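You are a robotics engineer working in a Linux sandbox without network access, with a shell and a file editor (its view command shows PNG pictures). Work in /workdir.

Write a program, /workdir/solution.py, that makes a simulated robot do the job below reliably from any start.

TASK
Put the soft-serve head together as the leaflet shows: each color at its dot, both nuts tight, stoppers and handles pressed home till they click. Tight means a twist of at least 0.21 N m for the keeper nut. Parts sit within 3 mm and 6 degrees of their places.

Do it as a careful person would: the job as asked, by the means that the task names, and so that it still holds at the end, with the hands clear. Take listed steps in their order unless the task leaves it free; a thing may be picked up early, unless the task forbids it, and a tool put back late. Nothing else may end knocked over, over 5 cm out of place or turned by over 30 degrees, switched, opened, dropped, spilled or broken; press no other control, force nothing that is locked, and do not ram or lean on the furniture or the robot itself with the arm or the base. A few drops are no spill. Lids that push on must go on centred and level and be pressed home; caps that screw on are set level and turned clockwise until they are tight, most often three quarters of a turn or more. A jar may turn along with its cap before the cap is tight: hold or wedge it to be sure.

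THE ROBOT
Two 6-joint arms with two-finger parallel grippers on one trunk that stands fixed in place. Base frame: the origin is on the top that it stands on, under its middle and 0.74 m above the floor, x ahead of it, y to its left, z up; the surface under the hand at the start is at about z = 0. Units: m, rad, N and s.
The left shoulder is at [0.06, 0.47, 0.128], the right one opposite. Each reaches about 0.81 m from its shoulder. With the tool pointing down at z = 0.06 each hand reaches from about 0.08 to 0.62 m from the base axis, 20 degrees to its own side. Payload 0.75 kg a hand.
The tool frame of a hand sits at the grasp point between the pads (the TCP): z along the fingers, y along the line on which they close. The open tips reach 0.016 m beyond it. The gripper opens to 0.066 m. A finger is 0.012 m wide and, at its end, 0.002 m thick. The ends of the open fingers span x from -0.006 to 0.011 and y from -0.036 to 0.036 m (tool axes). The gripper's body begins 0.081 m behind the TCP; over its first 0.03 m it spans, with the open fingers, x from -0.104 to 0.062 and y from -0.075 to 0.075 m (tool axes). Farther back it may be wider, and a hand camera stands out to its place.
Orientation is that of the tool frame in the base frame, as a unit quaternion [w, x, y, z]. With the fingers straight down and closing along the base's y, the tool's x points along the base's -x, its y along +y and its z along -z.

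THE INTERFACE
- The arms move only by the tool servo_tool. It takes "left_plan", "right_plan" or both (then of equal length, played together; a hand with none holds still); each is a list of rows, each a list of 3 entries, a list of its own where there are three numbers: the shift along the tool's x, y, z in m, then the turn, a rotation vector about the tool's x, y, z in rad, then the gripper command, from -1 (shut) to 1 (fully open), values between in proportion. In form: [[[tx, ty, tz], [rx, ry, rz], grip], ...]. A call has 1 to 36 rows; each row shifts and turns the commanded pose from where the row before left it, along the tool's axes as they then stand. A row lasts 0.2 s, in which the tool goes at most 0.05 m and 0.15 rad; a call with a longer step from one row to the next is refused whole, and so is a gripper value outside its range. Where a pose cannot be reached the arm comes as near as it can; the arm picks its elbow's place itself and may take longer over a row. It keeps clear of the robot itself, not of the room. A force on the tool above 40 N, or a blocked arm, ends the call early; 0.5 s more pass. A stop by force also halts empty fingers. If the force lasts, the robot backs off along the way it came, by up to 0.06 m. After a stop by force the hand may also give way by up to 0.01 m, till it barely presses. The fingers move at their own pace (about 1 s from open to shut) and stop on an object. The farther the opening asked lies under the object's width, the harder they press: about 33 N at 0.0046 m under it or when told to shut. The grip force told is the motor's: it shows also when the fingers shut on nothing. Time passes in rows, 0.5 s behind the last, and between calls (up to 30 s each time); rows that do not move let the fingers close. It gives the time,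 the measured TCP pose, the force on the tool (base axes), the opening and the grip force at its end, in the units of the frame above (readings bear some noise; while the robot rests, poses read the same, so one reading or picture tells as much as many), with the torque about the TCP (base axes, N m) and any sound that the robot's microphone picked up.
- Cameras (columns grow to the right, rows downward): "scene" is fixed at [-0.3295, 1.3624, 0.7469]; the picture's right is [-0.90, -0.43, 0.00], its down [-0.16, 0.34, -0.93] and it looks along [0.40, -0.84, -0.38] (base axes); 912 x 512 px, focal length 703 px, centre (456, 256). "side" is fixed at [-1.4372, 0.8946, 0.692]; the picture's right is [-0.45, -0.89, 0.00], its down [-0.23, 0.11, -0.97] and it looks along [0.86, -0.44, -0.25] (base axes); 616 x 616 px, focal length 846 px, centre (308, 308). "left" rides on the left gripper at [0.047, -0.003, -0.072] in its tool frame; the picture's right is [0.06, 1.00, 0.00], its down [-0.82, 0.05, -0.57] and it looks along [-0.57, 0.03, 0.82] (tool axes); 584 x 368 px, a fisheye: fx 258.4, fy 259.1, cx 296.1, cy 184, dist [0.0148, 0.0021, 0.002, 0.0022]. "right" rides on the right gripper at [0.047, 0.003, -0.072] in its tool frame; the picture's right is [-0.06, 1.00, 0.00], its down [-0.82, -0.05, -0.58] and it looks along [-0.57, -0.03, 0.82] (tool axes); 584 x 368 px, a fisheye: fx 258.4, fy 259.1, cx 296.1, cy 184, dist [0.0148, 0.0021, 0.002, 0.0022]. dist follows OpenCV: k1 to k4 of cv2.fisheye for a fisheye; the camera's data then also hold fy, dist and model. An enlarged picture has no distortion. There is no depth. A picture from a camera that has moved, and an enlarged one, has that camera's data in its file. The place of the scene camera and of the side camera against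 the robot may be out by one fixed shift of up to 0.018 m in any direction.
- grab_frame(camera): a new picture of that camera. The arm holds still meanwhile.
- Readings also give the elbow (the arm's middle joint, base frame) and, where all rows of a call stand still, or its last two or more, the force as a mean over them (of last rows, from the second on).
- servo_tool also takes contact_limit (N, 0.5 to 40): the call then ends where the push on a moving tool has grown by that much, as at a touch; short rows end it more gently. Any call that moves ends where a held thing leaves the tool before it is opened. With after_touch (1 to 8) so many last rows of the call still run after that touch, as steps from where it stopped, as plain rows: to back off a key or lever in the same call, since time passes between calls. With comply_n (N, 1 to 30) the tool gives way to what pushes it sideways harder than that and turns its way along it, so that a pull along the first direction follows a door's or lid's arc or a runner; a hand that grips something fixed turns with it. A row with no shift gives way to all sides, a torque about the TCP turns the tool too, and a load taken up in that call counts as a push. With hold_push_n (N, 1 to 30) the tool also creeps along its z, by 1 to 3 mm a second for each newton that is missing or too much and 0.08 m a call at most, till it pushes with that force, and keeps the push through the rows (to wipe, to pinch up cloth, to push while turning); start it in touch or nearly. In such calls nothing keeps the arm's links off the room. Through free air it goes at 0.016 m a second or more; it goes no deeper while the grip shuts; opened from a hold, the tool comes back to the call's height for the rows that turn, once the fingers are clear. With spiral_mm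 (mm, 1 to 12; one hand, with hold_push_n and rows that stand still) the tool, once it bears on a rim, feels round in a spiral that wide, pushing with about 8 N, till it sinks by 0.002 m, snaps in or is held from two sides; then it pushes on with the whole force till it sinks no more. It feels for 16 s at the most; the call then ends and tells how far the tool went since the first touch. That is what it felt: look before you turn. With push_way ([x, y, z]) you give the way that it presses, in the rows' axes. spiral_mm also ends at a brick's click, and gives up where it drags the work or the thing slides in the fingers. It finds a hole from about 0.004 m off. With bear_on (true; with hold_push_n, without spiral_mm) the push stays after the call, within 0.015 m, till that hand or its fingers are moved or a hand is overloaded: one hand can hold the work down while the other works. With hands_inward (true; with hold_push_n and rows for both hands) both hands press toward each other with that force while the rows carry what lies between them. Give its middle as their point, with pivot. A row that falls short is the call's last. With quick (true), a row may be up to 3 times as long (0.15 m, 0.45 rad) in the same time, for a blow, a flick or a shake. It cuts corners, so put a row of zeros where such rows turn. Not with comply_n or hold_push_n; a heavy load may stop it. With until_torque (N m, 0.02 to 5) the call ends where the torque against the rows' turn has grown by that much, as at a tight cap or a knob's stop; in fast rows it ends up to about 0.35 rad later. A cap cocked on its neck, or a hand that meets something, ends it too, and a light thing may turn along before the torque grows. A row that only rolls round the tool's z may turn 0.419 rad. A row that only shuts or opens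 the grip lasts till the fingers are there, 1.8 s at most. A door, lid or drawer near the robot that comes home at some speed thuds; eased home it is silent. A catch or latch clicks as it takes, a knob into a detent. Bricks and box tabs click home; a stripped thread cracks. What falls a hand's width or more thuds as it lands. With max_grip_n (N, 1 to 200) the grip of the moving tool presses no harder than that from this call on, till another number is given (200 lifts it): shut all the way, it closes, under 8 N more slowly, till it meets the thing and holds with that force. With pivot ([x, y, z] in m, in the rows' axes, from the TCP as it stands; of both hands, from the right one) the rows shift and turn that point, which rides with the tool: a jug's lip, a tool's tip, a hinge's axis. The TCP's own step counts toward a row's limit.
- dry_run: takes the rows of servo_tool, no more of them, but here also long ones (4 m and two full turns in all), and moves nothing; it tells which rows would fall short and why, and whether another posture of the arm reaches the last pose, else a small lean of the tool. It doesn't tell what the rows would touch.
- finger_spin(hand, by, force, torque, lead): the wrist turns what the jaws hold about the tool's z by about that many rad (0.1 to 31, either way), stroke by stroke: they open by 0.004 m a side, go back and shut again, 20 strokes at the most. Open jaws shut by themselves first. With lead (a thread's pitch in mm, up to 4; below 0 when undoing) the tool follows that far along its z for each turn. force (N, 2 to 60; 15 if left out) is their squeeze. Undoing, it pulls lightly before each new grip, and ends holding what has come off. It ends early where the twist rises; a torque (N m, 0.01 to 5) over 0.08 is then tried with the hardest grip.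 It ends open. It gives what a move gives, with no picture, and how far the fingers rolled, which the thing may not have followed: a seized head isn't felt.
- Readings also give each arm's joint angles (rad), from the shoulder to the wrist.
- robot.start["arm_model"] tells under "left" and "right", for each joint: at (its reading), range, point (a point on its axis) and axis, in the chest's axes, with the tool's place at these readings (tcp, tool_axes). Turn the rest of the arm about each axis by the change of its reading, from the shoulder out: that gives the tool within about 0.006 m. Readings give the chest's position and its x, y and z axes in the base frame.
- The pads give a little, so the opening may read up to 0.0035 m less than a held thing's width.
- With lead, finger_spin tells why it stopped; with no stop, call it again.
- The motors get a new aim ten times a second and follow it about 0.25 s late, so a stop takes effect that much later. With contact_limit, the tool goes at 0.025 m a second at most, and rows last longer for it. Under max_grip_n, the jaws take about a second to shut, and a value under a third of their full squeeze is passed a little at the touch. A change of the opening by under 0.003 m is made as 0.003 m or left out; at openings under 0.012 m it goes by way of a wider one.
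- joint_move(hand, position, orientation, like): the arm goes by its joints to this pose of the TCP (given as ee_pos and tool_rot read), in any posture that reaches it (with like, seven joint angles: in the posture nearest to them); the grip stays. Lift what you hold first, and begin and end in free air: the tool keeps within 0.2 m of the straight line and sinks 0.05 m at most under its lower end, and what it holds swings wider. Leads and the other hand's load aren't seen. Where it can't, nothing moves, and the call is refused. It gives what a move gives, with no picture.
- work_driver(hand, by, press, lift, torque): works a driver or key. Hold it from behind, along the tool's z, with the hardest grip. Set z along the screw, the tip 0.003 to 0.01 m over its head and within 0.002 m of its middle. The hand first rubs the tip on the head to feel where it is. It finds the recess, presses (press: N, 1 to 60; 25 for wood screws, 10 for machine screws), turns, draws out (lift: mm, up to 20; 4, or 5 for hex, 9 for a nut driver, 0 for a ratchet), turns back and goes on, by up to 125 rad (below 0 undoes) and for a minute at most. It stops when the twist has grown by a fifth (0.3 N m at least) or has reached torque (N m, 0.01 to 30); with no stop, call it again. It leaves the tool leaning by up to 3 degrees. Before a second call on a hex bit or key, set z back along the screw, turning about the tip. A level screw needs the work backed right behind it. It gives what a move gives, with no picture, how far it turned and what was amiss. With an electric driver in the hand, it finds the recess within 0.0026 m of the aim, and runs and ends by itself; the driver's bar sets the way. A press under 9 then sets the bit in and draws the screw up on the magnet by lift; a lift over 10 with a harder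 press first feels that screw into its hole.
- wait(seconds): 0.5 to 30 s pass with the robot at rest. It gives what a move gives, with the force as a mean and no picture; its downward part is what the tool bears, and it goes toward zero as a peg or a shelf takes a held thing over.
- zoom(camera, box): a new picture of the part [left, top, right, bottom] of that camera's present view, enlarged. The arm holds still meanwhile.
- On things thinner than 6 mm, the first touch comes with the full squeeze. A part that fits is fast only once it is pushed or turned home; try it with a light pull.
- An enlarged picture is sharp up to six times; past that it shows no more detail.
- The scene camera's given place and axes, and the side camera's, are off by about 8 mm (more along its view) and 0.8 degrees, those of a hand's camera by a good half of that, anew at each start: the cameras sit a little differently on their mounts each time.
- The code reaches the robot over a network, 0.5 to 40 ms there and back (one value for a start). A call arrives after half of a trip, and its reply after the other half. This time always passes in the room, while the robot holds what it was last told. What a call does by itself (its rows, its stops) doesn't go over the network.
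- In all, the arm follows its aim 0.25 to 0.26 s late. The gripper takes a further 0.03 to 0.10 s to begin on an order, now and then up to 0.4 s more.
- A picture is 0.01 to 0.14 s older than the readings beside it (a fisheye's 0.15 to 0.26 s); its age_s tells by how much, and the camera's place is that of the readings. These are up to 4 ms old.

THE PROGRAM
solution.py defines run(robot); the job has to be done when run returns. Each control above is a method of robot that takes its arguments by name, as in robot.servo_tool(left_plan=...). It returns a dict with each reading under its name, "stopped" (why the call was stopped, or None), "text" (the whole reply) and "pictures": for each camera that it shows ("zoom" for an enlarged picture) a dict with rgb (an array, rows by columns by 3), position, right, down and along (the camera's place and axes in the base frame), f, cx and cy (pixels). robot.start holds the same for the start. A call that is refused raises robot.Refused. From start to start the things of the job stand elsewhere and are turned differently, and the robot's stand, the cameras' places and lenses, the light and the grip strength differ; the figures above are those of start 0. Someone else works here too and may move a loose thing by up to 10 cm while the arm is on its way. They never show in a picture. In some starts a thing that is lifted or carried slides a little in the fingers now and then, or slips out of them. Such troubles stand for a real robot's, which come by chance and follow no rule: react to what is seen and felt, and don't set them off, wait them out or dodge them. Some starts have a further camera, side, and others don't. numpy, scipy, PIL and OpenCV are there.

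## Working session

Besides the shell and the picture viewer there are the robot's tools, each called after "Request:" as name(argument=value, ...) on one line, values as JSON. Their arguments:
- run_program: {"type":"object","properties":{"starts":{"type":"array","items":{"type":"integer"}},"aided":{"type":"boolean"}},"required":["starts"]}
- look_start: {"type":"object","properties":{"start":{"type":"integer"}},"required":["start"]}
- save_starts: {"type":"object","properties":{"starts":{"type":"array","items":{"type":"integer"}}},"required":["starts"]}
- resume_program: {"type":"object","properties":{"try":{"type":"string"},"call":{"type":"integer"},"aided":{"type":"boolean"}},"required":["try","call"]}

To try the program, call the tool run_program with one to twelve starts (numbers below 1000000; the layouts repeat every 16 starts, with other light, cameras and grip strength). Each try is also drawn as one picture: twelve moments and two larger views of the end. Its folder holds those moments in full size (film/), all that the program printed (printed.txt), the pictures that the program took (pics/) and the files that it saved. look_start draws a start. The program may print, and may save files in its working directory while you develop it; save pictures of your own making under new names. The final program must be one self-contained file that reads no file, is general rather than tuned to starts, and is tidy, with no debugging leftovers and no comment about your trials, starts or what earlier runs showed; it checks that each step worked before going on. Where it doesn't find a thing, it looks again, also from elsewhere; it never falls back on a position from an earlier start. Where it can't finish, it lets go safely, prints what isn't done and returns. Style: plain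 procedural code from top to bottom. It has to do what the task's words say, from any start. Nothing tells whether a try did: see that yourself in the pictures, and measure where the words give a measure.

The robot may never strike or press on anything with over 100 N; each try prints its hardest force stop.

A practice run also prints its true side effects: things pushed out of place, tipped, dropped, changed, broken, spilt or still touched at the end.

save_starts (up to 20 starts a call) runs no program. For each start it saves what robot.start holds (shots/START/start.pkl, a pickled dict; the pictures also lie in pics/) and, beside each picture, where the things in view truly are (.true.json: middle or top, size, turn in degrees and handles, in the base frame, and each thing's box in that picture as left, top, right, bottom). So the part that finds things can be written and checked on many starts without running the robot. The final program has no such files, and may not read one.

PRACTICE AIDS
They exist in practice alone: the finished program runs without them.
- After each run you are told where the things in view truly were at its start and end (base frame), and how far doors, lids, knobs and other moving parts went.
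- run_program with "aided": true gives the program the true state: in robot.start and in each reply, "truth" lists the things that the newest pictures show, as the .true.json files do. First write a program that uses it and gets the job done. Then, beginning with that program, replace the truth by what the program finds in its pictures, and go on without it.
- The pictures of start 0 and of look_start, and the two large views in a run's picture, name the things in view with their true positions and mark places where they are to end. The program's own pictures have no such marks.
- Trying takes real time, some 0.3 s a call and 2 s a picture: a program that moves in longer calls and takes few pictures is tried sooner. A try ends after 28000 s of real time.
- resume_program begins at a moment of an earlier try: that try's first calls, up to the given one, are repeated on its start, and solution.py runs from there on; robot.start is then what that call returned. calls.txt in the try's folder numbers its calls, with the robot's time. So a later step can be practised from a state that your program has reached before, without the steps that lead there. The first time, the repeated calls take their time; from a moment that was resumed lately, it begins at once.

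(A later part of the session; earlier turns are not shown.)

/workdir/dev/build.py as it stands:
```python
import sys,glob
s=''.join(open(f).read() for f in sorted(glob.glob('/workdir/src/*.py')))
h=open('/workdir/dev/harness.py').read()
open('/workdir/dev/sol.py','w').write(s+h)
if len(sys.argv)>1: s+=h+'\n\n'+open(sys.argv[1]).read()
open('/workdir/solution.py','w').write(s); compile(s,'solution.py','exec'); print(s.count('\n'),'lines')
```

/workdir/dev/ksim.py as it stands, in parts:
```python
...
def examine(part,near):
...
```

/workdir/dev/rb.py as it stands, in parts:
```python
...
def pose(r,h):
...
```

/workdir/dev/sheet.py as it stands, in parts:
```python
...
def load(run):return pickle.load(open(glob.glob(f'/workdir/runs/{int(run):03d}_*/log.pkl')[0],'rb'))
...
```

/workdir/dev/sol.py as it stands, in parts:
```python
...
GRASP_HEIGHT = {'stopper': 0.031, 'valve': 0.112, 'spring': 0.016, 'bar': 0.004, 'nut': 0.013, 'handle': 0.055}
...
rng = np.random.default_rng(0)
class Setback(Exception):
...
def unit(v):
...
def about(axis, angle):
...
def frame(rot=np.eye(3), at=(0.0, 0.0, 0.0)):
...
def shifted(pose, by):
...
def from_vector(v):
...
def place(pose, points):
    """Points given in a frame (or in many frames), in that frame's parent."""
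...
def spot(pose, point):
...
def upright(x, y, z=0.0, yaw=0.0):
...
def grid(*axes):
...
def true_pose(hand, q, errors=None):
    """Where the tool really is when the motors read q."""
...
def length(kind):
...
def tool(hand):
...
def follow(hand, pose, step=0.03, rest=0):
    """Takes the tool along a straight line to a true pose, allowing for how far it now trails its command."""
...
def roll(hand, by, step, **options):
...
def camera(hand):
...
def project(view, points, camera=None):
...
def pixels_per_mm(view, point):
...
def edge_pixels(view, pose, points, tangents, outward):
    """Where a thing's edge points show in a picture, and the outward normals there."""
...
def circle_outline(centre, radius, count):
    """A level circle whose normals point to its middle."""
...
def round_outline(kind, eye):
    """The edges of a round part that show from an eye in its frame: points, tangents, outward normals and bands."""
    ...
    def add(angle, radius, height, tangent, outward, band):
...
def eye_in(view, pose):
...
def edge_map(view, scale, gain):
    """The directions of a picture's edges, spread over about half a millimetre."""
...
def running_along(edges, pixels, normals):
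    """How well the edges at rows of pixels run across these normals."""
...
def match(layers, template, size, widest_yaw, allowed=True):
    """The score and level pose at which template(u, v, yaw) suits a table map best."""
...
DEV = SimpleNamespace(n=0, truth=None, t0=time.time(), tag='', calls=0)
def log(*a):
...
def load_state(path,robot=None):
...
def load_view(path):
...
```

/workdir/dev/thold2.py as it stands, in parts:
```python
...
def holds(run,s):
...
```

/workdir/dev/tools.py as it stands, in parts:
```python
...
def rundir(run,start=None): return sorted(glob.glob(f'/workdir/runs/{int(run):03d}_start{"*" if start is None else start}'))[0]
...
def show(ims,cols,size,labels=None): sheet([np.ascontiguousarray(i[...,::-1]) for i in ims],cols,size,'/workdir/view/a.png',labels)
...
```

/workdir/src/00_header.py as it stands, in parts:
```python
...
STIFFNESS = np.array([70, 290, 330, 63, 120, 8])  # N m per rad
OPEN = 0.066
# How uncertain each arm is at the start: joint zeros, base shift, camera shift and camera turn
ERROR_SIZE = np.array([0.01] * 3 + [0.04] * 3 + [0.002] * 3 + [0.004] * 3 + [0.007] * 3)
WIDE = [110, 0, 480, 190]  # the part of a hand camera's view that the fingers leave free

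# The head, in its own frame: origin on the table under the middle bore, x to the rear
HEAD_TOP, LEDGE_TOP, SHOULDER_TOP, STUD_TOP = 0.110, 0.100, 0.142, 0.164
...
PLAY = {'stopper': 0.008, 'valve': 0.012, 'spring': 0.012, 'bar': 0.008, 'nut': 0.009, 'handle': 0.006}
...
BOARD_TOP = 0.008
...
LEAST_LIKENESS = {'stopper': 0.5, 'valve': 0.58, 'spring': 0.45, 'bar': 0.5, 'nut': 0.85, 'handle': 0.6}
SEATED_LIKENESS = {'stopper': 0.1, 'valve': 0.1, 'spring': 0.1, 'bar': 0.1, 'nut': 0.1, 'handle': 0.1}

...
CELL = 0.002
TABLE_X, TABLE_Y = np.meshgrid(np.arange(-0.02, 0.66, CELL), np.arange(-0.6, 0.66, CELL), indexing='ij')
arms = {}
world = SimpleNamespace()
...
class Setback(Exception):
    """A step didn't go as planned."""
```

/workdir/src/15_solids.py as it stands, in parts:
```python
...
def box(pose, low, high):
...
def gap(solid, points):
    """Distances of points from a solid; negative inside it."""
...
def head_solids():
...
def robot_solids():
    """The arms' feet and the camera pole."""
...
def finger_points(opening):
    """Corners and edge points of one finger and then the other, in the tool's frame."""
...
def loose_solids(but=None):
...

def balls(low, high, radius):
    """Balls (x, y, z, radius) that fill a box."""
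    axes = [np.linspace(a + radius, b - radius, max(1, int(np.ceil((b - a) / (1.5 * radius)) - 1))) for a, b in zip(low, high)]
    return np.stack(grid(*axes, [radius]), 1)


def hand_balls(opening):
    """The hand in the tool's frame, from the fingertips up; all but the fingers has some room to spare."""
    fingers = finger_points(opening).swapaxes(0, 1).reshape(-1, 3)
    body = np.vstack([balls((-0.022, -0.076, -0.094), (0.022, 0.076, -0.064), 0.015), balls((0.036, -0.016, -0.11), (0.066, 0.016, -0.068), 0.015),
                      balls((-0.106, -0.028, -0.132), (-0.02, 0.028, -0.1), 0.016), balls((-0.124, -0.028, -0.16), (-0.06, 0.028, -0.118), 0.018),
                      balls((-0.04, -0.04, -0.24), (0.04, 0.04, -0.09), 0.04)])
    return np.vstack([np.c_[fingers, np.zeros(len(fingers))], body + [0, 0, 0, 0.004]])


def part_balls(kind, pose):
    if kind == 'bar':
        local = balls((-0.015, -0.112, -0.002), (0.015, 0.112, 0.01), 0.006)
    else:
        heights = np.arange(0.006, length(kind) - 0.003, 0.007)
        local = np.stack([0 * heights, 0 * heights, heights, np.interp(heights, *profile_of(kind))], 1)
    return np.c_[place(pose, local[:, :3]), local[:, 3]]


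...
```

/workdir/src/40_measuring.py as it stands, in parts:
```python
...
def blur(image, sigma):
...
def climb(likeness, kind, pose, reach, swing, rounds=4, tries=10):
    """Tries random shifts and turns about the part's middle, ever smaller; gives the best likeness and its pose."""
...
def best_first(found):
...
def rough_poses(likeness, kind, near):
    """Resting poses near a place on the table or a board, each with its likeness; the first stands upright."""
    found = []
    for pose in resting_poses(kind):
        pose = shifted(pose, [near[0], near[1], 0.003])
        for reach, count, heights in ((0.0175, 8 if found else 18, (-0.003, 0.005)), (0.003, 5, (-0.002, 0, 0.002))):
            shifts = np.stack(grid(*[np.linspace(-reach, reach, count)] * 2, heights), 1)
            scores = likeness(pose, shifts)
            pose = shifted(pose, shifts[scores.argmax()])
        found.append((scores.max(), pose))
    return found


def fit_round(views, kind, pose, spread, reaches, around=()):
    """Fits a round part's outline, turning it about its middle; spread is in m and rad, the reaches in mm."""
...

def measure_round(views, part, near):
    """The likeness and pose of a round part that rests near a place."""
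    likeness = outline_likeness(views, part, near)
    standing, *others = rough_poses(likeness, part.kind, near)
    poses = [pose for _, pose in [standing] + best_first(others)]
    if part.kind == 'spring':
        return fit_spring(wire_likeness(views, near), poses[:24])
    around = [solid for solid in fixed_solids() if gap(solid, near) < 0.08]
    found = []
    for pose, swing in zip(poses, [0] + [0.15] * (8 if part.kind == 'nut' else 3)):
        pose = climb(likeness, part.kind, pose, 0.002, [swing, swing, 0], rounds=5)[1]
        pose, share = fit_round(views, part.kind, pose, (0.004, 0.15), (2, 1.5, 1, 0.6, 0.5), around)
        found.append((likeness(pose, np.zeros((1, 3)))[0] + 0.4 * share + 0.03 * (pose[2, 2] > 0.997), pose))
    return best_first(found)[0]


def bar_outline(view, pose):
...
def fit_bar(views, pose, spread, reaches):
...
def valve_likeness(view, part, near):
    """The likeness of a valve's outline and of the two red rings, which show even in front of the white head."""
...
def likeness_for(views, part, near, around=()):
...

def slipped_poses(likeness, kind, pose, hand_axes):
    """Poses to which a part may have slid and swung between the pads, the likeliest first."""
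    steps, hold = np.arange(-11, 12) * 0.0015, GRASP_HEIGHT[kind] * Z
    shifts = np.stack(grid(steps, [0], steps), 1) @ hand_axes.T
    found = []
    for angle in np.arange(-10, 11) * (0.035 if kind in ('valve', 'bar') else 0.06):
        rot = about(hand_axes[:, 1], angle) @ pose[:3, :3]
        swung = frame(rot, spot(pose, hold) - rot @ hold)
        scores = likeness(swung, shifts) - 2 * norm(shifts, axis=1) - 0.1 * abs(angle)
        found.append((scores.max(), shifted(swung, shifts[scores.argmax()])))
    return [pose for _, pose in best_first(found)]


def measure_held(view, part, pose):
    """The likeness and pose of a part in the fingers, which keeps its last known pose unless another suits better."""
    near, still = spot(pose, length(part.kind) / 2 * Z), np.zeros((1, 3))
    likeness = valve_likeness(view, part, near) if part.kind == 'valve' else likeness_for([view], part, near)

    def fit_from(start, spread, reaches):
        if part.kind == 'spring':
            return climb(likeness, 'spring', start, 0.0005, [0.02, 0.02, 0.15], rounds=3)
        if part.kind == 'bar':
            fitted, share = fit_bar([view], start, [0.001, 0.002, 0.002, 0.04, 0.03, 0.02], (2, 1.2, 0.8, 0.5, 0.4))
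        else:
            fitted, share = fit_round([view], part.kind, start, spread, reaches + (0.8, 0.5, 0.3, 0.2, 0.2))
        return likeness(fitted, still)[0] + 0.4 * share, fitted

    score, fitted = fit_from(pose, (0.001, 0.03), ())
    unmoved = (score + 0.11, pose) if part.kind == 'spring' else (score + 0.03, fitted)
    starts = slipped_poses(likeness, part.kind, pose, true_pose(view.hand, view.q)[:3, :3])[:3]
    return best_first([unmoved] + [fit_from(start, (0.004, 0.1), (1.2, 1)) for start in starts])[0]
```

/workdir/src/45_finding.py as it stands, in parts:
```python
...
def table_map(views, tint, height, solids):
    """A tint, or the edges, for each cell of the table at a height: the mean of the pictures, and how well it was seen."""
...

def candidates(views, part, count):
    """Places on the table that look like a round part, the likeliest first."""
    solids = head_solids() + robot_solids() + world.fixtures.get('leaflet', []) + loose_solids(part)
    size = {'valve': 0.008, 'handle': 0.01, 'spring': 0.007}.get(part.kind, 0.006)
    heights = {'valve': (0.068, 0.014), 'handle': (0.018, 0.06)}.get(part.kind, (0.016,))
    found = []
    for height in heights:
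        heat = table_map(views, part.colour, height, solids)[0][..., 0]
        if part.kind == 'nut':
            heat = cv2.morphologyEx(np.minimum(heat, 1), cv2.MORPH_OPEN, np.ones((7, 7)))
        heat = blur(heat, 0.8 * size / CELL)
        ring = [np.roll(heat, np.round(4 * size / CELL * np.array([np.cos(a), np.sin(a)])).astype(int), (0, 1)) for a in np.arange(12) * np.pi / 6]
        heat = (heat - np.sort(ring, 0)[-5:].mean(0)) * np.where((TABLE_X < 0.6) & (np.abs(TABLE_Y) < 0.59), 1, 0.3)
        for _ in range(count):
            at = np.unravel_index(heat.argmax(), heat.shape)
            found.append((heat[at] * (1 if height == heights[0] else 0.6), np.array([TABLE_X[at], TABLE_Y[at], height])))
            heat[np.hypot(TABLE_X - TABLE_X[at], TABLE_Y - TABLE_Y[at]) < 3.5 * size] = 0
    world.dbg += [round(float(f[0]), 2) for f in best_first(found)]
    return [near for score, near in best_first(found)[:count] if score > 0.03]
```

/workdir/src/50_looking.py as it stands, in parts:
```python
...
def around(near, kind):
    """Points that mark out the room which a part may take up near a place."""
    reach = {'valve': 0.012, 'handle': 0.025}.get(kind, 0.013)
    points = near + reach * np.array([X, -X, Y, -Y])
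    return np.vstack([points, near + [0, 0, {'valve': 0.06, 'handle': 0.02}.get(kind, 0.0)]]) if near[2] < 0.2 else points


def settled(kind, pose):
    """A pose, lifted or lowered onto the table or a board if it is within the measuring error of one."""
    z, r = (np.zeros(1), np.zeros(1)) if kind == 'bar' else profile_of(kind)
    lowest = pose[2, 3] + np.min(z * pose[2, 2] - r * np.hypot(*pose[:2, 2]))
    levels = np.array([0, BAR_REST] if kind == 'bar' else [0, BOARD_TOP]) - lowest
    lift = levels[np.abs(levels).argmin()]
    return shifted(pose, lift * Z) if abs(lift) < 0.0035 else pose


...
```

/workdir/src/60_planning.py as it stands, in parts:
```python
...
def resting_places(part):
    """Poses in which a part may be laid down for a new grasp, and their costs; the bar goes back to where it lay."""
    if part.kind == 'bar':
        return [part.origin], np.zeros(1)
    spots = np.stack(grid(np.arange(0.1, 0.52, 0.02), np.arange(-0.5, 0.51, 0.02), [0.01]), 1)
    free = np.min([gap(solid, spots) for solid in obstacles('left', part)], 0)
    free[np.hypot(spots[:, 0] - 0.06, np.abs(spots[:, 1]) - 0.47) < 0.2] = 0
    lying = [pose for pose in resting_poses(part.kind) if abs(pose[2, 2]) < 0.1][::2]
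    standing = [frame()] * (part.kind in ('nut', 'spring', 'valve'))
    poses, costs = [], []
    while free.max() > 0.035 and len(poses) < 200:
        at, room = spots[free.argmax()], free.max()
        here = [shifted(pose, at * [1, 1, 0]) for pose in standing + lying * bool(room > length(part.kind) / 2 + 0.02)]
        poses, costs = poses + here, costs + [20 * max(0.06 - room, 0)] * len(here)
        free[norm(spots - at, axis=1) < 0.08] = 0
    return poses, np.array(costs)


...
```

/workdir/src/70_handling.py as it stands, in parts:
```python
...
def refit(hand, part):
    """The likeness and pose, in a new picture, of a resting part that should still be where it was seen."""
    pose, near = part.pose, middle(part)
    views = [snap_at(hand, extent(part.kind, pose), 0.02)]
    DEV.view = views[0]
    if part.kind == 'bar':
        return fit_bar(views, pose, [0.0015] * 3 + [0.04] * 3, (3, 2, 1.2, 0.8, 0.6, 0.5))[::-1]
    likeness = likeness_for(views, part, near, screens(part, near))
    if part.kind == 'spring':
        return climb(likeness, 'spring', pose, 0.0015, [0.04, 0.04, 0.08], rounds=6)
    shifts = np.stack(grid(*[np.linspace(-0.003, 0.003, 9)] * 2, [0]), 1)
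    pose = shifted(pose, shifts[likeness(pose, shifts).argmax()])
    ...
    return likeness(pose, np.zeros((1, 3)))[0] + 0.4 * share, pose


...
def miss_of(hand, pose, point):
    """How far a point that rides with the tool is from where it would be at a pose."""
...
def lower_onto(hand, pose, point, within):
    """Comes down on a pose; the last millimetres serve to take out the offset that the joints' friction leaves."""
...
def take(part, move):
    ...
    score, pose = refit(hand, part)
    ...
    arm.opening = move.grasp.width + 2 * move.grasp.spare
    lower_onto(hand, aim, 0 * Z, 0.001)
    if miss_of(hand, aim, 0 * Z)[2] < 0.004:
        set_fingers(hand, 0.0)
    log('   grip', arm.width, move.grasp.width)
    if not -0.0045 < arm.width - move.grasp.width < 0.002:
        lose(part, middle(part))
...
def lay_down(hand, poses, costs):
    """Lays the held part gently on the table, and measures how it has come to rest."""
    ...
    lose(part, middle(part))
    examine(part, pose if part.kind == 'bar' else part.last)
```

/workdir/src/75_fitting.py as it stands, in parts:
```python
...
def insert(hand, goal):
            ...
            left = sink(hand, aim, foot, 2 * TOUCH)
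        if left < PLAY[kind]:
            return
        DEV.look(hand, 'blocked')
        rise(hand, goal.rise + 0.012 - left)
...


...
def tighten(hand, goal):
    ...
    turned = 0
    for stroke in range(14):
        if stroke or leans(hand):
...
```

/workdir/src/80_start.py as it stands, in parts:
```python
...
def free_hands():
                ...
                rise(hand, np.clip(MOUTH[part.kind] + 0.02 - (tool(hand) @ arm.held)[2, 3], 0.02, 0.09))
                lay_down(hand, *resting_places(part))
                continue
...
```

```bash
cd /workdir; python3 - <<'E'
import re
p='src/40_measuring.py'; s=open(p).read()
a=s.index('def slipped_poses'); 
s=s[:a]+'''def slipped_poses(likeness, kind, pose, hand_axes):
    """Poses to which a part may have slid and swung between the pads, the likeliest first."""
    shifts = 0.0015 * np.stack(grid(np.arange(-9, 10), [0], np.arange(-6, 17)), 1) @ hand_axes.T
    found, hold = [], GRASP_HEIGHT[kind] * Z
    for angle in np.arange(-4, 5) * (0.035 if kind in ('valve', 'bar') else 0.06):
        rot = about(hand_axes[:, 1], angle) @ pose[:3, :3]
        swung = frame(rot, spot(pose, hold) - rot @ hold)
        scores = likeness(swung, shifts) - 5 * norm(shifts, axis=1) - 0.3 * abs(angle)
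        found.append((scores.max(), shifted(swung, shifts[scores.argmax()])))
    return [pose for _, pose in best_first(found)]


def measure_held(view, part, pose):
    """The likeness and pose of a part in the fingers, which keeps its last known pose unless another suits much better."""
    near, hold = spot(pose, length(part.kind) / 2 * Z), GRASP_HEIGHT[part.kind] * Z
    likeness = valve_likeness(view, part, near) if part.kind == 'valve' else likeness_for([view], part, near)

    def fit_from(start, spread, reaches):
        if part.kind == 'spring':
            fitted, share = climb(likeness, 'spring', start, 0.0005, [0.02, 0.02, 0.15], rounds=3)[1], 0
        elif part.kind == 'bar':
            fitted, share = fit_bar([view], start, [0.001, 0.002, 0.002, 0.04, 0.03, 0.02], (2, 1.2, 0.8, 0.5, 0.4))
        else:
            fitted, share = fit_round([view], part.kind, start, spread, reaches + (0.8, 0.5, 0.3, 0.2, 0.2))
        moved = 7 * norm(spot(fitted, hold) - spot(pose, hold)) + 0.4 * norm(fitted[:3, 2] - pose[:3, 2])
        return likeness(fitted, np.zeros((1, 3)))[0] + 0.4 * share - moved, fitted

    score, fitted = fit_from(pose, (0.001, 0.03), ())
    starts = slipped_poses(likeness, part.kind, pose, true_pose(view.hand, view.q)[:3, :3])[:3]
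    unmoved = (score + 0.08, pose if part.kind == 'spring' else fitted)
    return best_first([unmoved] + [fit_from(start, (0.002, 0.06), (1.2, 1)) for start in starts])[0]
'''
open(p,'w').write(s)
E
python3 dev/build.py exp/full.py; cd dev; cat > thold3.py <<'E'
from thold2 import *
os.chdir('/tmp'); import collections; C=collections.Counter()
for s in eval(sys.argv[2]):
    for part,f,ang in holds(sys.argv[1],s):
        v=load_view(f); P0=v.tool@v.held; DEV.truth=v.truth
        sc,ref=measure_held(v,part,P0); e=norm((ref-P0)[:3,3])*1000
        if e>2.5 and part.kind!='valve': print('moved',s,v.n,part.kind,ang,f'{e:.1f}',DEV.err(part,P0),'->',DEV.err(part,ref))
        for k in range(2):
            d=v.tool[:3,2] if k==0 else unit((v.tool[:3,:3].T@-Z)*[1,0,1])@v.tool[:3,:3].T
            a=rng.choice([5,8,14]); sc,P=measure_held(v,part,shifted(ref,-d*a/1000)); m=(P-ref)[:3,3]*1000; lat=norm(np.cross(m,ref[:3,2]))
            C[part.kind,'n']+=1; C[part.kind,'bad']+=lat>1.5
            if lat>1.5 and part.kind!='spring': print('   slide',s,v.n,part.kind,ang,a,f'lat {lat:.1f}')
print(sorted(C.items()))
E
python3 thold3.py 22 "[32,33,35,37,38,40]" > /tmp/a.txt & python3 thold3.py 22 "[41,42,43,44,46,47]" > /tmp/b.txt; wait; cat /tmp/a.txt /tmp/b.txt | sed 's/np.int64//g'
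```

```text
2002 lines
moved 32 183 nut 0 3.3 T[ 4.  -0.1  2.9] tilt 1/3 -> T[ 4.1 -0.  -0.4] tilt 2/3
   slide 33 77 stopper 45 5 lat 2.1
   slide 33 80 stopper 45 8 lat 2.7
   slide 33 80 stopper 45 5 lat 2.8
   slide 33 98 stopper 45 5 lat 3.8
   slide 33 119 stopper 45 5 lat 3.7
   slide 33 119 stopper 45 5 lat 5.6
   slide 33 244 handle 52 5 lat 2.0
moved 33 259 handle -90 6.3 T[ 2.1 -4.  -0. ] tilt 84/85 -> T[ 2.5 -1.  -0.9] tilt 86/85
   slide 33 264 handle 45 5 lat 2.8
   slide 33 265 handle 45 14 lat 2.1
   slide 33 265 handle 45 14 lat 2.1
   slide 35 162 handle 90 8 lat 1.7
   slide 35 162 handle 90 8 lat 1.7
   slide 35 193 handle 45 8 lat 1.9
   slide 35 193 handle 45 8 lat 1.9
moved 37 146 nut 0 2.6 T[-0.1  0.6  2.1] tilt 2/2 -> T[ 1.   1.3 -0. ] tilt 2/2
   slide 37 159 nut 15 8 lat 1.8
   slide 38 82 stopper 60 14 lat 2.7
   slide 40 144 nut 45 8 lat 11.4
   slide 40 144 nut 45 8 lat 9.4
[(('bar', 'bad'), (0)), (('bar', 'n'), 24), (('handle', 'bad'), (8)), (('handle', 'n'), 74), (('nut', 'bad'), (3)), (('nut', 'n'), 70), (('spring', 'bad'), (33)), (('spring', 'n'), 72), (('stopper', 'bad'), (7)), (('stopper', 'n'), 76), (('valve', 'bad'), (0)), (('valve', 'n'), 68)]
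   slide 41 62 stopper 52 8 lat 2.1
   slide 41 63 stopper 52 5 lat 1.8
   slide 41 87 valve 25 14 lat 2.0
   slide 42 178 handle 45 8 lat 2.2
   slide 42 200 handle 52 14 lat 1.6
moved 43 171 nut 999 2.6 T[0.8 7.1 0.3] tilt 88/89 -> T[ 1.7  5.1 -1.4] tilt 89/89
moved 43 177 nut 45 3.6 T[-2.2  4.5  3.5] tilt 1/1 -> T[-2.5  4.6 -0. ] tilt 1/1
   slide 43 224 handle -60 14 lat 14.6
   slide 43 224 handle -60 8 lat 20.3
   slide 43 230 handle 45 8 lat 1.8
   slide 46 184 handle 60 5 lat 1.6
   slide 47 72 stopper 0 5 lat 2.2
[(('bar', 'bad'), (0)), (('bar', 'n'), 20), (('handle', 'bad'), (6)), (('handle', 'n'), 90), (('nut', 'bad'), (0)), (('nut', 'n'), 62), (('spring', 'bad'), (40)), (('spring', 'n'), 62), (('stopper', 'bad'), (3)), (('stopper', 'n'), 68), (('valve', 'bad'), (1)), (('valve', 'n'), 60)]
```

```bash
cd /workdir/dev; cat > tnut.py <<'E'
from tools import *
import re,sol
os.chdir('/tmp')
def cases(run):
    for d in sorted(glob.glob(f'/workdir/runs/{run:03d}_*')):
        if not os.path.exists(d+'/state0.pkl'): continue
        fs=sorted(glob.glob(d+'/v/*.pkl')); meta=[pickle.load(open(f,'rb')) for f in fs]
        for l in open(d+'/log.txt'):
            m=re.match(r'examine nut black ([\d.]+) \[(.*?)\]',l)
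            if m and float(m[1])>.85:
                P=from_vector(np.array(m[2].split(),float)); c=spot(P,.01*Z); best=None
                for i in range(len(meta)-1):
                    ok=True
                    for k in (i,i+1):
                        v=SimpleNamespace(**meta[k]); px=project(v,c[None])[0]
                        ok&=norm(px-292)<110 and v.f>900 and not v.tag and .15<norm(v.camera[:3,3]-c)<.4
                    if ok and meta[i]['hand']==meta[i+1]['hand'] and (d,i) not in seen: best=i; break
                if best is not None:
                    seen.add((d,best)); T=min([t for t in meta[best]['truth'] if 'nut' in t['name']],key=lambda t:norm(np.array(t['centre'])-c))
                    yield d,[fs[best],fs[best+1]],P,T
seen=set()
if __name__=='__main__':
    C=[c for r in (19,20,21,22) for c in cases(r)]; pickle.dump(C,open('/tmp/nuts.pkl','wb')); print(len(C),[c[3]['tilt'] for c in C])
    d=rundir(22,37); load_state(d+'/state0.pkl'); ims=[]
    P=from_vector([0.0342,-0.2627,0.0194,-3.107,-0.3793,0.0009])
    for n in (163,164):
        v=load_view(f'{d}/v/{n:04d}.pkl'); im=v.rgb.copy(); im=np.clip(im*1.8,0,255).astype(np.uint8)
        for p in project(v,place(P,round_outline('nut',eye_in(v,P))[0])): cv2.circle(im,tuple(np.round(p*8).astype(int).tolist()),8,(255,0,255),-1,cv2.LINE_AA,3)
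        ims.append(im[150:480,130:460])
    show(ims,2,660)
E
python3 tnut.py
```

```text
74 [0, 0, 0, 0, 31, 0, 0, 0, 0, 0, 0, 0, 90, 90, 90, 0, 0, 0, 0, 0, 0, 0, 0, 0, 0, 0, 0, 90, 0, 0, 51, 0, 0, 0, 0, 0, 0, 0, 0, 0, 0, 0, 90, 0, 0, 0, 0, 0, 0, 0, 1, 0, 0, 90, 0, 0, 0, 0, 0, 31, 0, 0, 0, 0, 90, 90, 0, 0, 0, 0, 0, 0, 0, 0]
```

View /workdir/view/a.png

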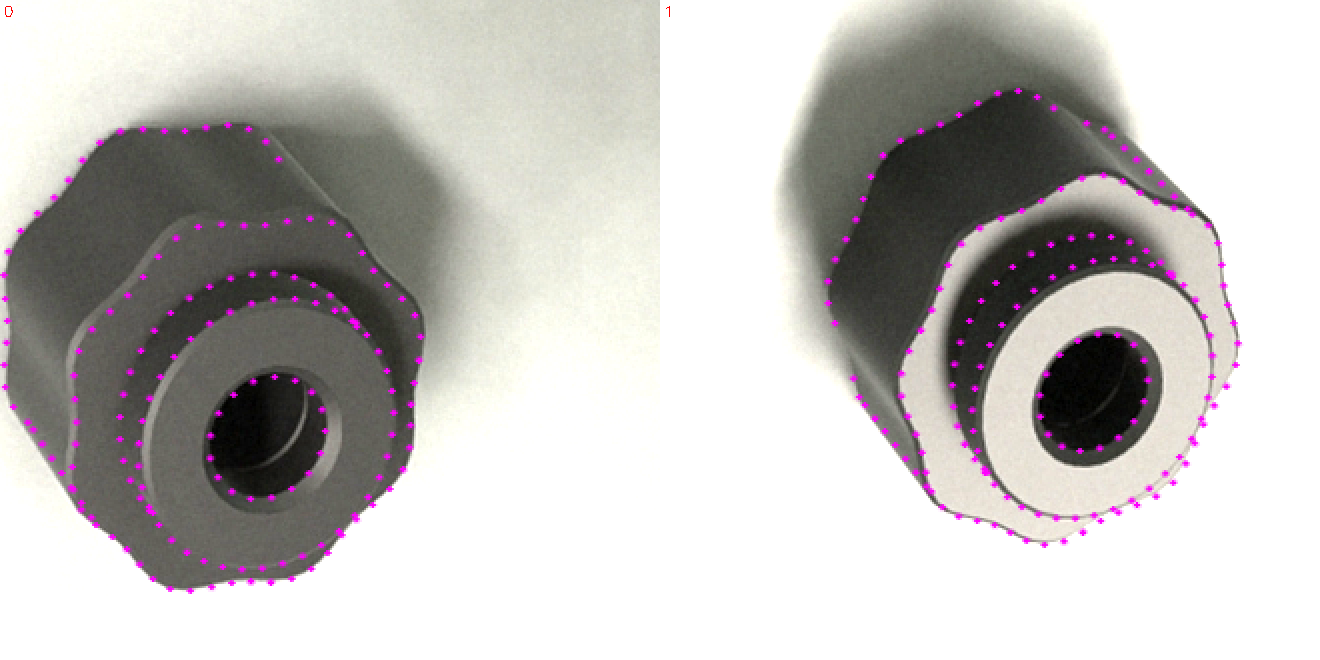

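```bash
cd /workdir/dev; cat > tnut2.py <<'E'
from tools import *
import sol
os.chdir('/tmp'); C=pickle.load(open('/tmp/nuts.pkl','rb'))
d=rundir(22,37); C.append((d,[f'{d}/v/0163.pkl',f'{d}/v/0164.pkl'],from_vector([0.0342,-0.2627,0.0194,-3.107,-0.3793,0.0009]),{'tilt':180}))
part=SimpleNamespace(kind='nut',colour='black',pose=None)
def hub(V,P):
    out=[]
    for v in V:
        e=edge_map(v,pixels_per_mm(v,P[:3,3]),.5); pts,tan,outw=circle_outline(0*Z,.0093,40)
        n=edge_pixels(v,P,pts,tan,outw)[1]; sh=np.linspace(-.001,.001,5)[:,None]*P[:3,2]
        out.append(running_along(e,project(v,place(P,pts)+sh[:,None]),n))
    return np.mean(out,0).max()
res=[]
for d,fs,P,T in C:
    load_state(d+'/state0.pkl'); V=[load_view(f) for f in fs]
    if abs(P[2,2])>.8:
        up=P if P[2,2]<0 else P@frame(about(X,np.pi),.024*Z)
        res.append((round(float(hub(V,up)),2),T['tilt'],d[-12:],fs[0][-8:-4]))
print(sorted(res)[::-1][:12],len(res))
E
python3 tnut2.py
```

```text
[(0.68, 180, '/022_start37', '0163'), (0.68, 1, '/022_start37', '0163'), (0.2, 0, 's/021_start5', '0124'), (0.2, 0, 's/021_start5', '0050'), (0.2, 0, '/022_start46', '0048'), (0.19, 0, 's/021_start5', '0134'), (0.19, 0, 's/021_start5', '0114'), (0.19, 0, 's/021_start5', '0100'), (0.19, 0, '/022_start46', '0050'), (0.19, 0, '/022_start42', '0154'), (0.18, 0, 's/021_start3', '0048'), (0.18, 0, '/022_start42', '0050')] 66
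```

```bash
cd /workdir; python3 - <<'E'
def sub(p,a,b,n=1):
    s=open(p).read(); assert s.count(a)>=1,(p,a); assert n==0 or s.count(a)==n,(p,a,s.count(a)); open(p,'w').write(s.replace(a,b))
# hand shape
s=open('src/15_solids.py').read()
a=s.index('def balls('); b=s.index('def part_balls')
s=s[:a]+'''def balls(low, high, radius):
    """Balls (x, y, z, radius) that fill a box."""
    axes = [np.linspace(a + radius, b - radius, int((b - a - 2 * radius) / (1.5 * radius) + 1.99)) for a, b in zip(low, high)]
    return np.stack(grid(*axes, [radius]), 1)


def rim(low, high):
    """Small balls along the edges of a box's top face."""
    x, y = grid(*[np.linspace(a, b, int((b - a) / 0.012) + 2) for a, b in zip(low[:2], high)])
    edge = np.isin(x, (low[0], high[0])) | np.isin(y, (low[1], high[1]))
    return np.stack(np.broadcast_arrays(x[edge], y[edge], high[2], 0.002), 1)


def hand_balls(opening):
    """The hand in the tool's frame, from the fingertips up; all but the fingers has some room to spare."""
    fingers = finger_points(opening).swapaxes(0, 1).reshape(-1, 3)
    body = np.vstack([balls(*block) + [0, 0, 0, 0.004] for block in HAND_BLOCKS] + [rim(low, high) for low, high, _ in HAND_BLOCKS[:-1]])
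    return np.vstack([np.c_[fingers, np.zeros(len(fingers))], body])


'''+s[b:]
open('src/15_solids.py','w').write(s)
sub('src/00_header.py','''OPEN = 0.066
''','''OPEN = 0.066
# The hand behind its fingers, in the tool's frame: rail, camera, mount (two blocks) and wrist, each with the radius of its corners
HAND_BLOCKS = (((-0.022, -0.076, -0.094), (0.022, 0.076, -0.064), 0.015), ((0.036, -0.016, -0.11), (0.066, 0.016, -0.068), 0.015),
               ((-0.106, -0.028, -0.13), (-0.02, 0.028, -0.098), 0.016), ((-0.124, -0.028, -0.16), (-0.06, 0.028, -0.118), 0.018),
               ((-0.04, -0.04, -0.24), (0.04, 0.04, -0.09), 0.04))
''')
sub('src/00_header.py',"SEATED_LIKENESS = {'stopper': 0.1, 'valve': 0.1, 'spring': 0.1, 'bar': 0.1, 'nut': 0.1, 'handle': 0.1}","SEATED_LIKENESS = {'stopper': 0.3, 'valve': 0.2, 'spring': 0.25, 'bar': 0.23, 'nut': 0.55, 'handle': 0.28}")
# nut way up, parts on the head
sub('src/40_measuring.py','''def measure_round(views, part, near):''','''def hub_checked(views, pose):
    """A standing nut's pose, the way up that the pictures show: its hub is a ring on its top only when it is upside down."""
    hub_up, hub_down = sorted([pose, pose @ frame(about(X, np.pi), 0.024 * Z)], key=lambda pose: pose[2, 2])
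    ring, heights, shows = circle_outline(0 * Z, 0.0093, 40), np.linspace(-0.001, 0.001, 5)[:, None, None] * Z, 0
    for view in views:
        edges = edge_map(view, pixels_per_mm(view, pose[:3, 3]), 0.5)
        shows += running_along(edges, project(view, place(hub_up, ring[0]) + heights), edge_pixels(view, hub_up, *ring)[1]) / len(views)
    return hub_up if shows.max() > 0.37 else hub_down


def measure_round(views, part, near):''')
sub('src/40_measuring.py','''        found.append((likeness(pose, np.zeros((1, 3)))[0] + 0.4 * share + 0.03 * (pose[2, 2] > 0.997), pose))
    return best_first(found)[0]
''','''        found.append((likeness(pose, np.zeros((1, 3)))[0] + 0.4 * share + 0.03 * (pose[2, 2] > 0.997), pose))
    score, pose = best_first(found)[0]
    return score, hub_checked(views, pose) if part.kind == 'nut' and abs(pose[2, 2]) > 0.7 else pose
''')
sub('src/40_measuring.py','''    """Resting poses near a place on the table or a board, each with its likeness; the first stands upright."""''','''    """Resting poses near a place on the table, a board or the head, each with its likeness; the first stands upright."""''')
sub('src/40_measuring.py',"shifted(pose, [near[0], near[1], 0.003])","shifted(pose, [near[0], near[1], 0.003 + (LEDGE_TOP + 0.001) * (near[2] > LEDGE_TOP)])")
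s=open('src/45_finding.py').read()
a=s.index('def candidates(')
s=s[:a]+'''def candidates(views, part, count):
    """Places on the table, or on top of the head, that look like a round part, the likeliest first."""
    solids = robot_solids() + world.fixtures.get('leaflet', []) + loose_solids(part)
    size = {'valve': 0.008, 'handle': 0.01, 'spring': 0.007}.get(part.kind, 0.006)
    usual, *others = {'valve': (0.068, 0.014), 'handle': (0.018, 0.06)}.get(part.kind, (0.016,))
    on_table = np.where((TABLE_X < 0.6) & (np.abs(TABLE_Y) < 0.59), 1, 0.3)
    over_head = np.min([gap(solid, np.dstack([TABLE_X, TABLE_Y, 0 * TABLE_X + 0.05])) for solid in head_solids()[:2]], 0) < 0
    levels = [(usual, on_table)] + [(height, 0.6 * on_table) for height in others] + [(HEAD_TOP + 0.008, 0.6 * over_head)] * (part.last is not None)
    found = []
    for height, weight in levels:
        heat = table_map(views, part.colour, height, solids + head_solids()[4 * (height > HEAD_TOP):])[0][..., 0]
        if part.kind == 'nut':
            heat = cv2.morphologyEx(np.minimum(heat, 1), cv2.MORPH_OPEN, np.ones((7, 7)))
        heat = blur(heat, 0.8 * size / CELL)
        ring = [np.roll(heat, np.round(4 * size / CELL * np.array([np.cos(a), np.sin(a)])).astype(int), (0, 1)) for a in np.arange(12) * np.pi / 6]
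        heat = (heat - np.sort(ring, 0)[-5:].mean(0)) * weight
        for _ in range(count):
            at = np.unravel_index(heat.argmax(), heat.shape)
            found.append((heat[at], np.array([TABLE_X[at], TABLE_Y[at], height])))
            heat[np.hypot(TABLE_X - TABLE_X[at], TABLE_Y - TABLE_Y[at]) < 3.5 * size] = 0
    world.dbg += [round(float(f[0]), 2) for f in best_first(found)]
    return [near for score, near in best_first(found)[:count] if score > 0.03]
'''
open('src/45_finding.py','w').write(s)
sub('src/50_looking.py','''    reach = {'valve': 0.012, 'handle': 0.025}.get(kind, 0.013)
    points = near + reach * np.array([X, -X, Y, -Y])
    return np.vstack([points, near + [0, 0, {'valve': 0.06, 'handle': 0.02}.get(kind, 0.0)]]) if near[2] < 0.2 else points
''','''    reach, height = {'valve': (0.012, 0.06), 'handle': (0.025, 0.02)}.get(kind, (0.013, 0))
    return near + np.array([reach * X, -reach * X, reach * Y, -reach * Y, height * Z])
''')
sub('src/50_looking.py','onto the table or a board if it is within the measuring error of one','onto the table, a board or the head if it is within the measuring error of that')
sub('src/50_looking.py',"[0, BOARD_TOP]) - lowest","[0, BOARD_TOP, LEDGE_TOP, HEAD_TOP]) - lowest")
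# spring last look
sub('src/70_handling.py',"climb(likeness, 'spring', pose, 0.0015, [0.04, 0.04, 0.08], rounds=6)","climb(likeness, 'spring', pose, 0.0015 * (X + Y), [0.01, 0.01, 0.08], rounds=6)")
sub('src/70_handling.py','''    lower_onto(hand, aim, 0 * Z, 0.001)
''','''    lower_onto(hand, aim, 0 * Z, 0.001)
    for _ in range(3):
        if miss_of(hand, aim, 0 * Z)[2] < -0.0025:
            follow(hand, aim, step=0.002)
''')
# nut that slides on
sub('src/75_fitting.py','''        if left < PLAY[kind]:
            return
''','''        if kind == 'nut' and left < 0.003:
            arm.held = arm.held @ frame(about(X, np.pi), 0.024 * Z)
            raise Setback('the nut is upside down, for it meets no thread')
        if left < PLAY[kind]:
            return
''')
sub('src/75_fitting.py','for stroke in range(14)','for stroke in range(10)')
# resting places
sub('src/60_planning.py','''    standing = [frame()] * (part.kind in ('nut', 'spring', 'valve'))
    poses, costs = [], []
''','''    poses, costs = [], []
''')
sub('src/60_planning.py','''        here = [shifted(pose, at * [1, 1, 0]) for pose in standing + lying * bool(room > length(part.kind) / 2 + 0.02)]
        poses, costs = poses + here, costs + [20 * max(0.06 - room, 0)] * len(here)
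''','''        for pose in [frame()] + lying * bool(room > length(part.kind) / 2 + 0.02):
            poses.append(shifted(pose, at * [1, 1, 0]))
            costs.append(20 * max(0.06 - room, 0) + 3 * (pose[2, 2] > 0.9 and part.kind in ('stopper', 'handle')))
''')
sub('src/70_handling.py','''    examine(part, pose if part.kind == 'bar' else part.last)
''','''    examine(part, pose if part.kind == 'bar' else part.last)


def put_aside(hand):
    """Lays a part down however it is held; where the fingertips are in the way, it is let go just over the table."""
    poses, costs = resting_places(arms[hand].part)
    heights = np.array([0, 0.004, 0.008])
    lay_down(hand, [shifted(pose, height * Z) for height in heights for pose in poses], np.add.outer(600 * heights, costs).ravel())
''')
sub('src/80_start.py',"lay_down(hand, *resting_places(part))","put_aside(hand)")
E
python3 dev/build.py exp/full.py; cat dev/ksim.py; cat dev/trand.py; ls runs | tr '\n' ' '
```

```text
2037 lines
"""Kinematic run of the job from a saved state: tests planner, routes and looking places.  usage: ksim.py "[(run,start),..]" """
import sys; sys.path.insert(0,'/workdir/dev')
import sol; from sol import *
from tools import rundir
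import os
out=[]; worst=[1,'']
def play(hand,poses,**o):
    a=arms[hand]; q=inverse(hand,np.array(poses)); a.command=a.read=poses[-1]; a.q=q[-1]; a.force=np.zeros(3)
    f=sys._getframe(2).f_code.co_name
    if joint_room(q).min()<-.07: out.append(f'[room {f} {joint_room(q).min():.2f}]')
    a.width=a.opening if a.opening>0 else G['w']
    if f in('travel','move_freely'):
        c=clearance(hand,q+a.errors[:6],carried_shape(hand),obstacles(hand,a.part)).min()
        if c<worst[0]: worst[:]=[c,f]
    return True
G={}
sol.play=play; sol.log=lambda *a: out.append(' '.join(map(str,a))) if a[0]=='!!' else None
sol.snap_at=lambda *a: SimpleNamespace(n=0,camera=camera(a[0])); sol.DEV.draw=lambda *a:None; sol.DEV.view=SimpleNamespace(n=0)
sol.refit=lambda hand,part:(2,part.pose); sol.measure_hold=lambda h:None
def examine(part,near):
    sol.close_ups(nearer_hand(near if near.ndim==1 else near[:3,3]),around(near,part.kind) if near.ndim==1 else place(near,[[0,y,.01] for y in STUDS]),part); part.pose=G['rest']; return True
sol.examine=examine
def fast(hand,goal=None): arms[hand].part.fast=True
sol.press_home=fast; sol.tighten=fast
def seen_at(views,part,goal): part.pose=goal.pose; part.placed=True; return True
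sol.seen_at=seen_at
def plan(part,m):
    G['w']=m.grasp.width; G['pose']=part.pose; G['rest']=m.rest; g=m.grasp
    a=np.degrees(np.arctan2(-g.pose[2,0],-g.pose[2,2])) if abs(g.pose[2,1])<.5 else 999
    out.append(f'{m.hand[0]}{a:.0f}/{np.degrees(np.arccos(-m.tool[2,2])):.0f}:{m.cost:.1f}'+('' if m.rest is None else f'>({m.rest[0,3]:.2f},{m.rest[1,3]:.2f}{",up" if m.rest[2,2]>.9 else ""})'))
sol.find_again=lambda part,goal:setattr(part,'pose',G['pose']); sol.DEV.plan=plan; sol.DEV.survey=True; sol.DEV.after=lambda *a:None
def before(part,goal):
    try: keep=dict(vars(part)); look_at_goal(part,goal); vars(part).update(keep)
    except Setback: out.append('[no look]')
sol.DEV.before=before
for run,s in eval(sys.argv[1]):
    d=rundir(run,s); load_state(d+('/state0.pkl' if os.path.exists(d+'/state0.pkl') else '/state.pkl'),SimpleNamespace(Refused=KeyError)); world.unsearched=[]
    for a in arms.values(): a.command=a.read
    bar=[p for p in world.parts if p.kind=='bar'][0]; world.fixtures['rest']=rest_solids(bar.pose)
    print('==',s,to_vector(world.head)[[0,1,5]].round(3),[p.kind for p in world.parts if p.pose is None]); last=None; t0=time.process_time(); worst[0]=1
    for kind,colour,(x,y) in list_steps(['brown','blue','yellow']):
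        if not any(p.kind==kind and p.colour==colour and not p.home and p.pose is not None for p in world.parts): continue
        out.append(kind[:3].upper() if kind!=last else '|'); last=kind
        try: carry_out(kind,colour,x,y)
        except Setback as e:
            out.append('FAIL'); [setattr(a,'part',None) for a in arms.values()]
    print('  ',' '.join(out)[:1200],f'cpu {time.process_time()-t0:.0f} clear {worst[0]*1000:.0f}',flush=True); out.clear()
from tfit import *
R=np.random.default_rng(int(sys.argv[1])); n=0; bad=0; t0=time.time()
for s in eval(sys.argv[2]):
  for k in range(int(sys.argv[3])):
    load_state(rundir(21,s)+'/state0.pkl'); world.unsearched=[]
    kind=['handle','stopper','spring','nut','handle'][k%5]
    part=[p for p in world.parts if p.kind==kind][0]
    order=['stopper','valve','spring','bar','nut','handle']
    for kd,c,(x,y) in list_steps(FLAVOURS):
        if order.index(kd)<order.index(kind):
            p=[p for p in world.parts if p.kind==kd and p.colour==c and not p.home][0]; p.pose=goal_at(kd,x,y).pose; p.home=True
    others=fixed_solids()+loose_solids(part)
    while True:
        P=[p for p in resting_poses(kind) if abs(p[2,2])<.1]
        pose=frame() if kind=='nut' or (kind=='spring' and R.random()<.5) else P[R.integers(len(P))]
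        pose=shifted(pose,[R.uniform(.05,.55),R.uniform(-.5,.3),0])
        B=part_balls(kind,pose); low=B[:,:3]*[1,1,0]+[0,0,.003]
        d=min((np.minimum(gap(x,B[:,:3]),gap(x,low))-B[:,3]).min() for x in others)
        if float(sys.argv[4])<d<float(sys.argv[5]): break
    part.pose=pose; x,y=PORTS[0] if kind=='stopper' else (0,STUDS[1]) if kind=='nut' else (0,0)
    near=min(others,key=lambda x:(gap(x,B[:,:3])-B[:,3]).min())
    try: m=plan_move(part,goal_at(kind,x,y)); c=m.cost
    except Setback: c=np.inf
    n+=1
    if c>8: bad+=1; print(s,kind,f'{c:.1f} d={d*1000:.0f}',(middle(part)*1000).round(),'in head',(spot(inv(world.head),middle(part))*1000).round(),pose[:2,2].round(1),near[0][:3,3].round(2),near[1],flush=True)
print(n,bad,time.time()-t0)
002_start0 003_start16 004_start0 005_start0 005_start1 005_start2 006_start0 007_start8 008_start0 008_start1 008_start10 008_start11 008_start12 008_start13 008_start14 008_start15 008_start2 008_start3 008_start5 008_start6 009_start6 010_start0 010_start6 011_start0 011_start10 011_start13 011_start15 011_start2 011_start3 011_start4 011_start5 011_start6 011_start8 012_start2 013_start2 014_start2 015_start2 016_start2 017_start2 018_start2 019_start2 020_start2 021_start0 021_start1 021_start10 021_start12 021_start3 021_start4 021_start5 021_start7 021_start8 021_start9 022_start32 022_start33 022_start35 022_start37 022_start38 022_start40 022_start41 022_start42 022_start43 022_start44 022_start46 022_start47 
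```

```bash
cd /workdir/dev; python3 ksim.py "[(22,s) for s in (32,33,35,37,38,40,41,42)]" > /tmp/a.txt 2>&1 & python3 ksim.py "[(22,s) for s in (43,44,46,47)]+[(21,4),(21,7),(11,2),(11,13)]" > /tmp/b.txt 2>&1; wait; cat /tmp/a.txt /tmp/b.txt
```

```text
Still running in the background as job /tmp/bash_jobs.1000/13eb58fc943d (pid 6501).
```

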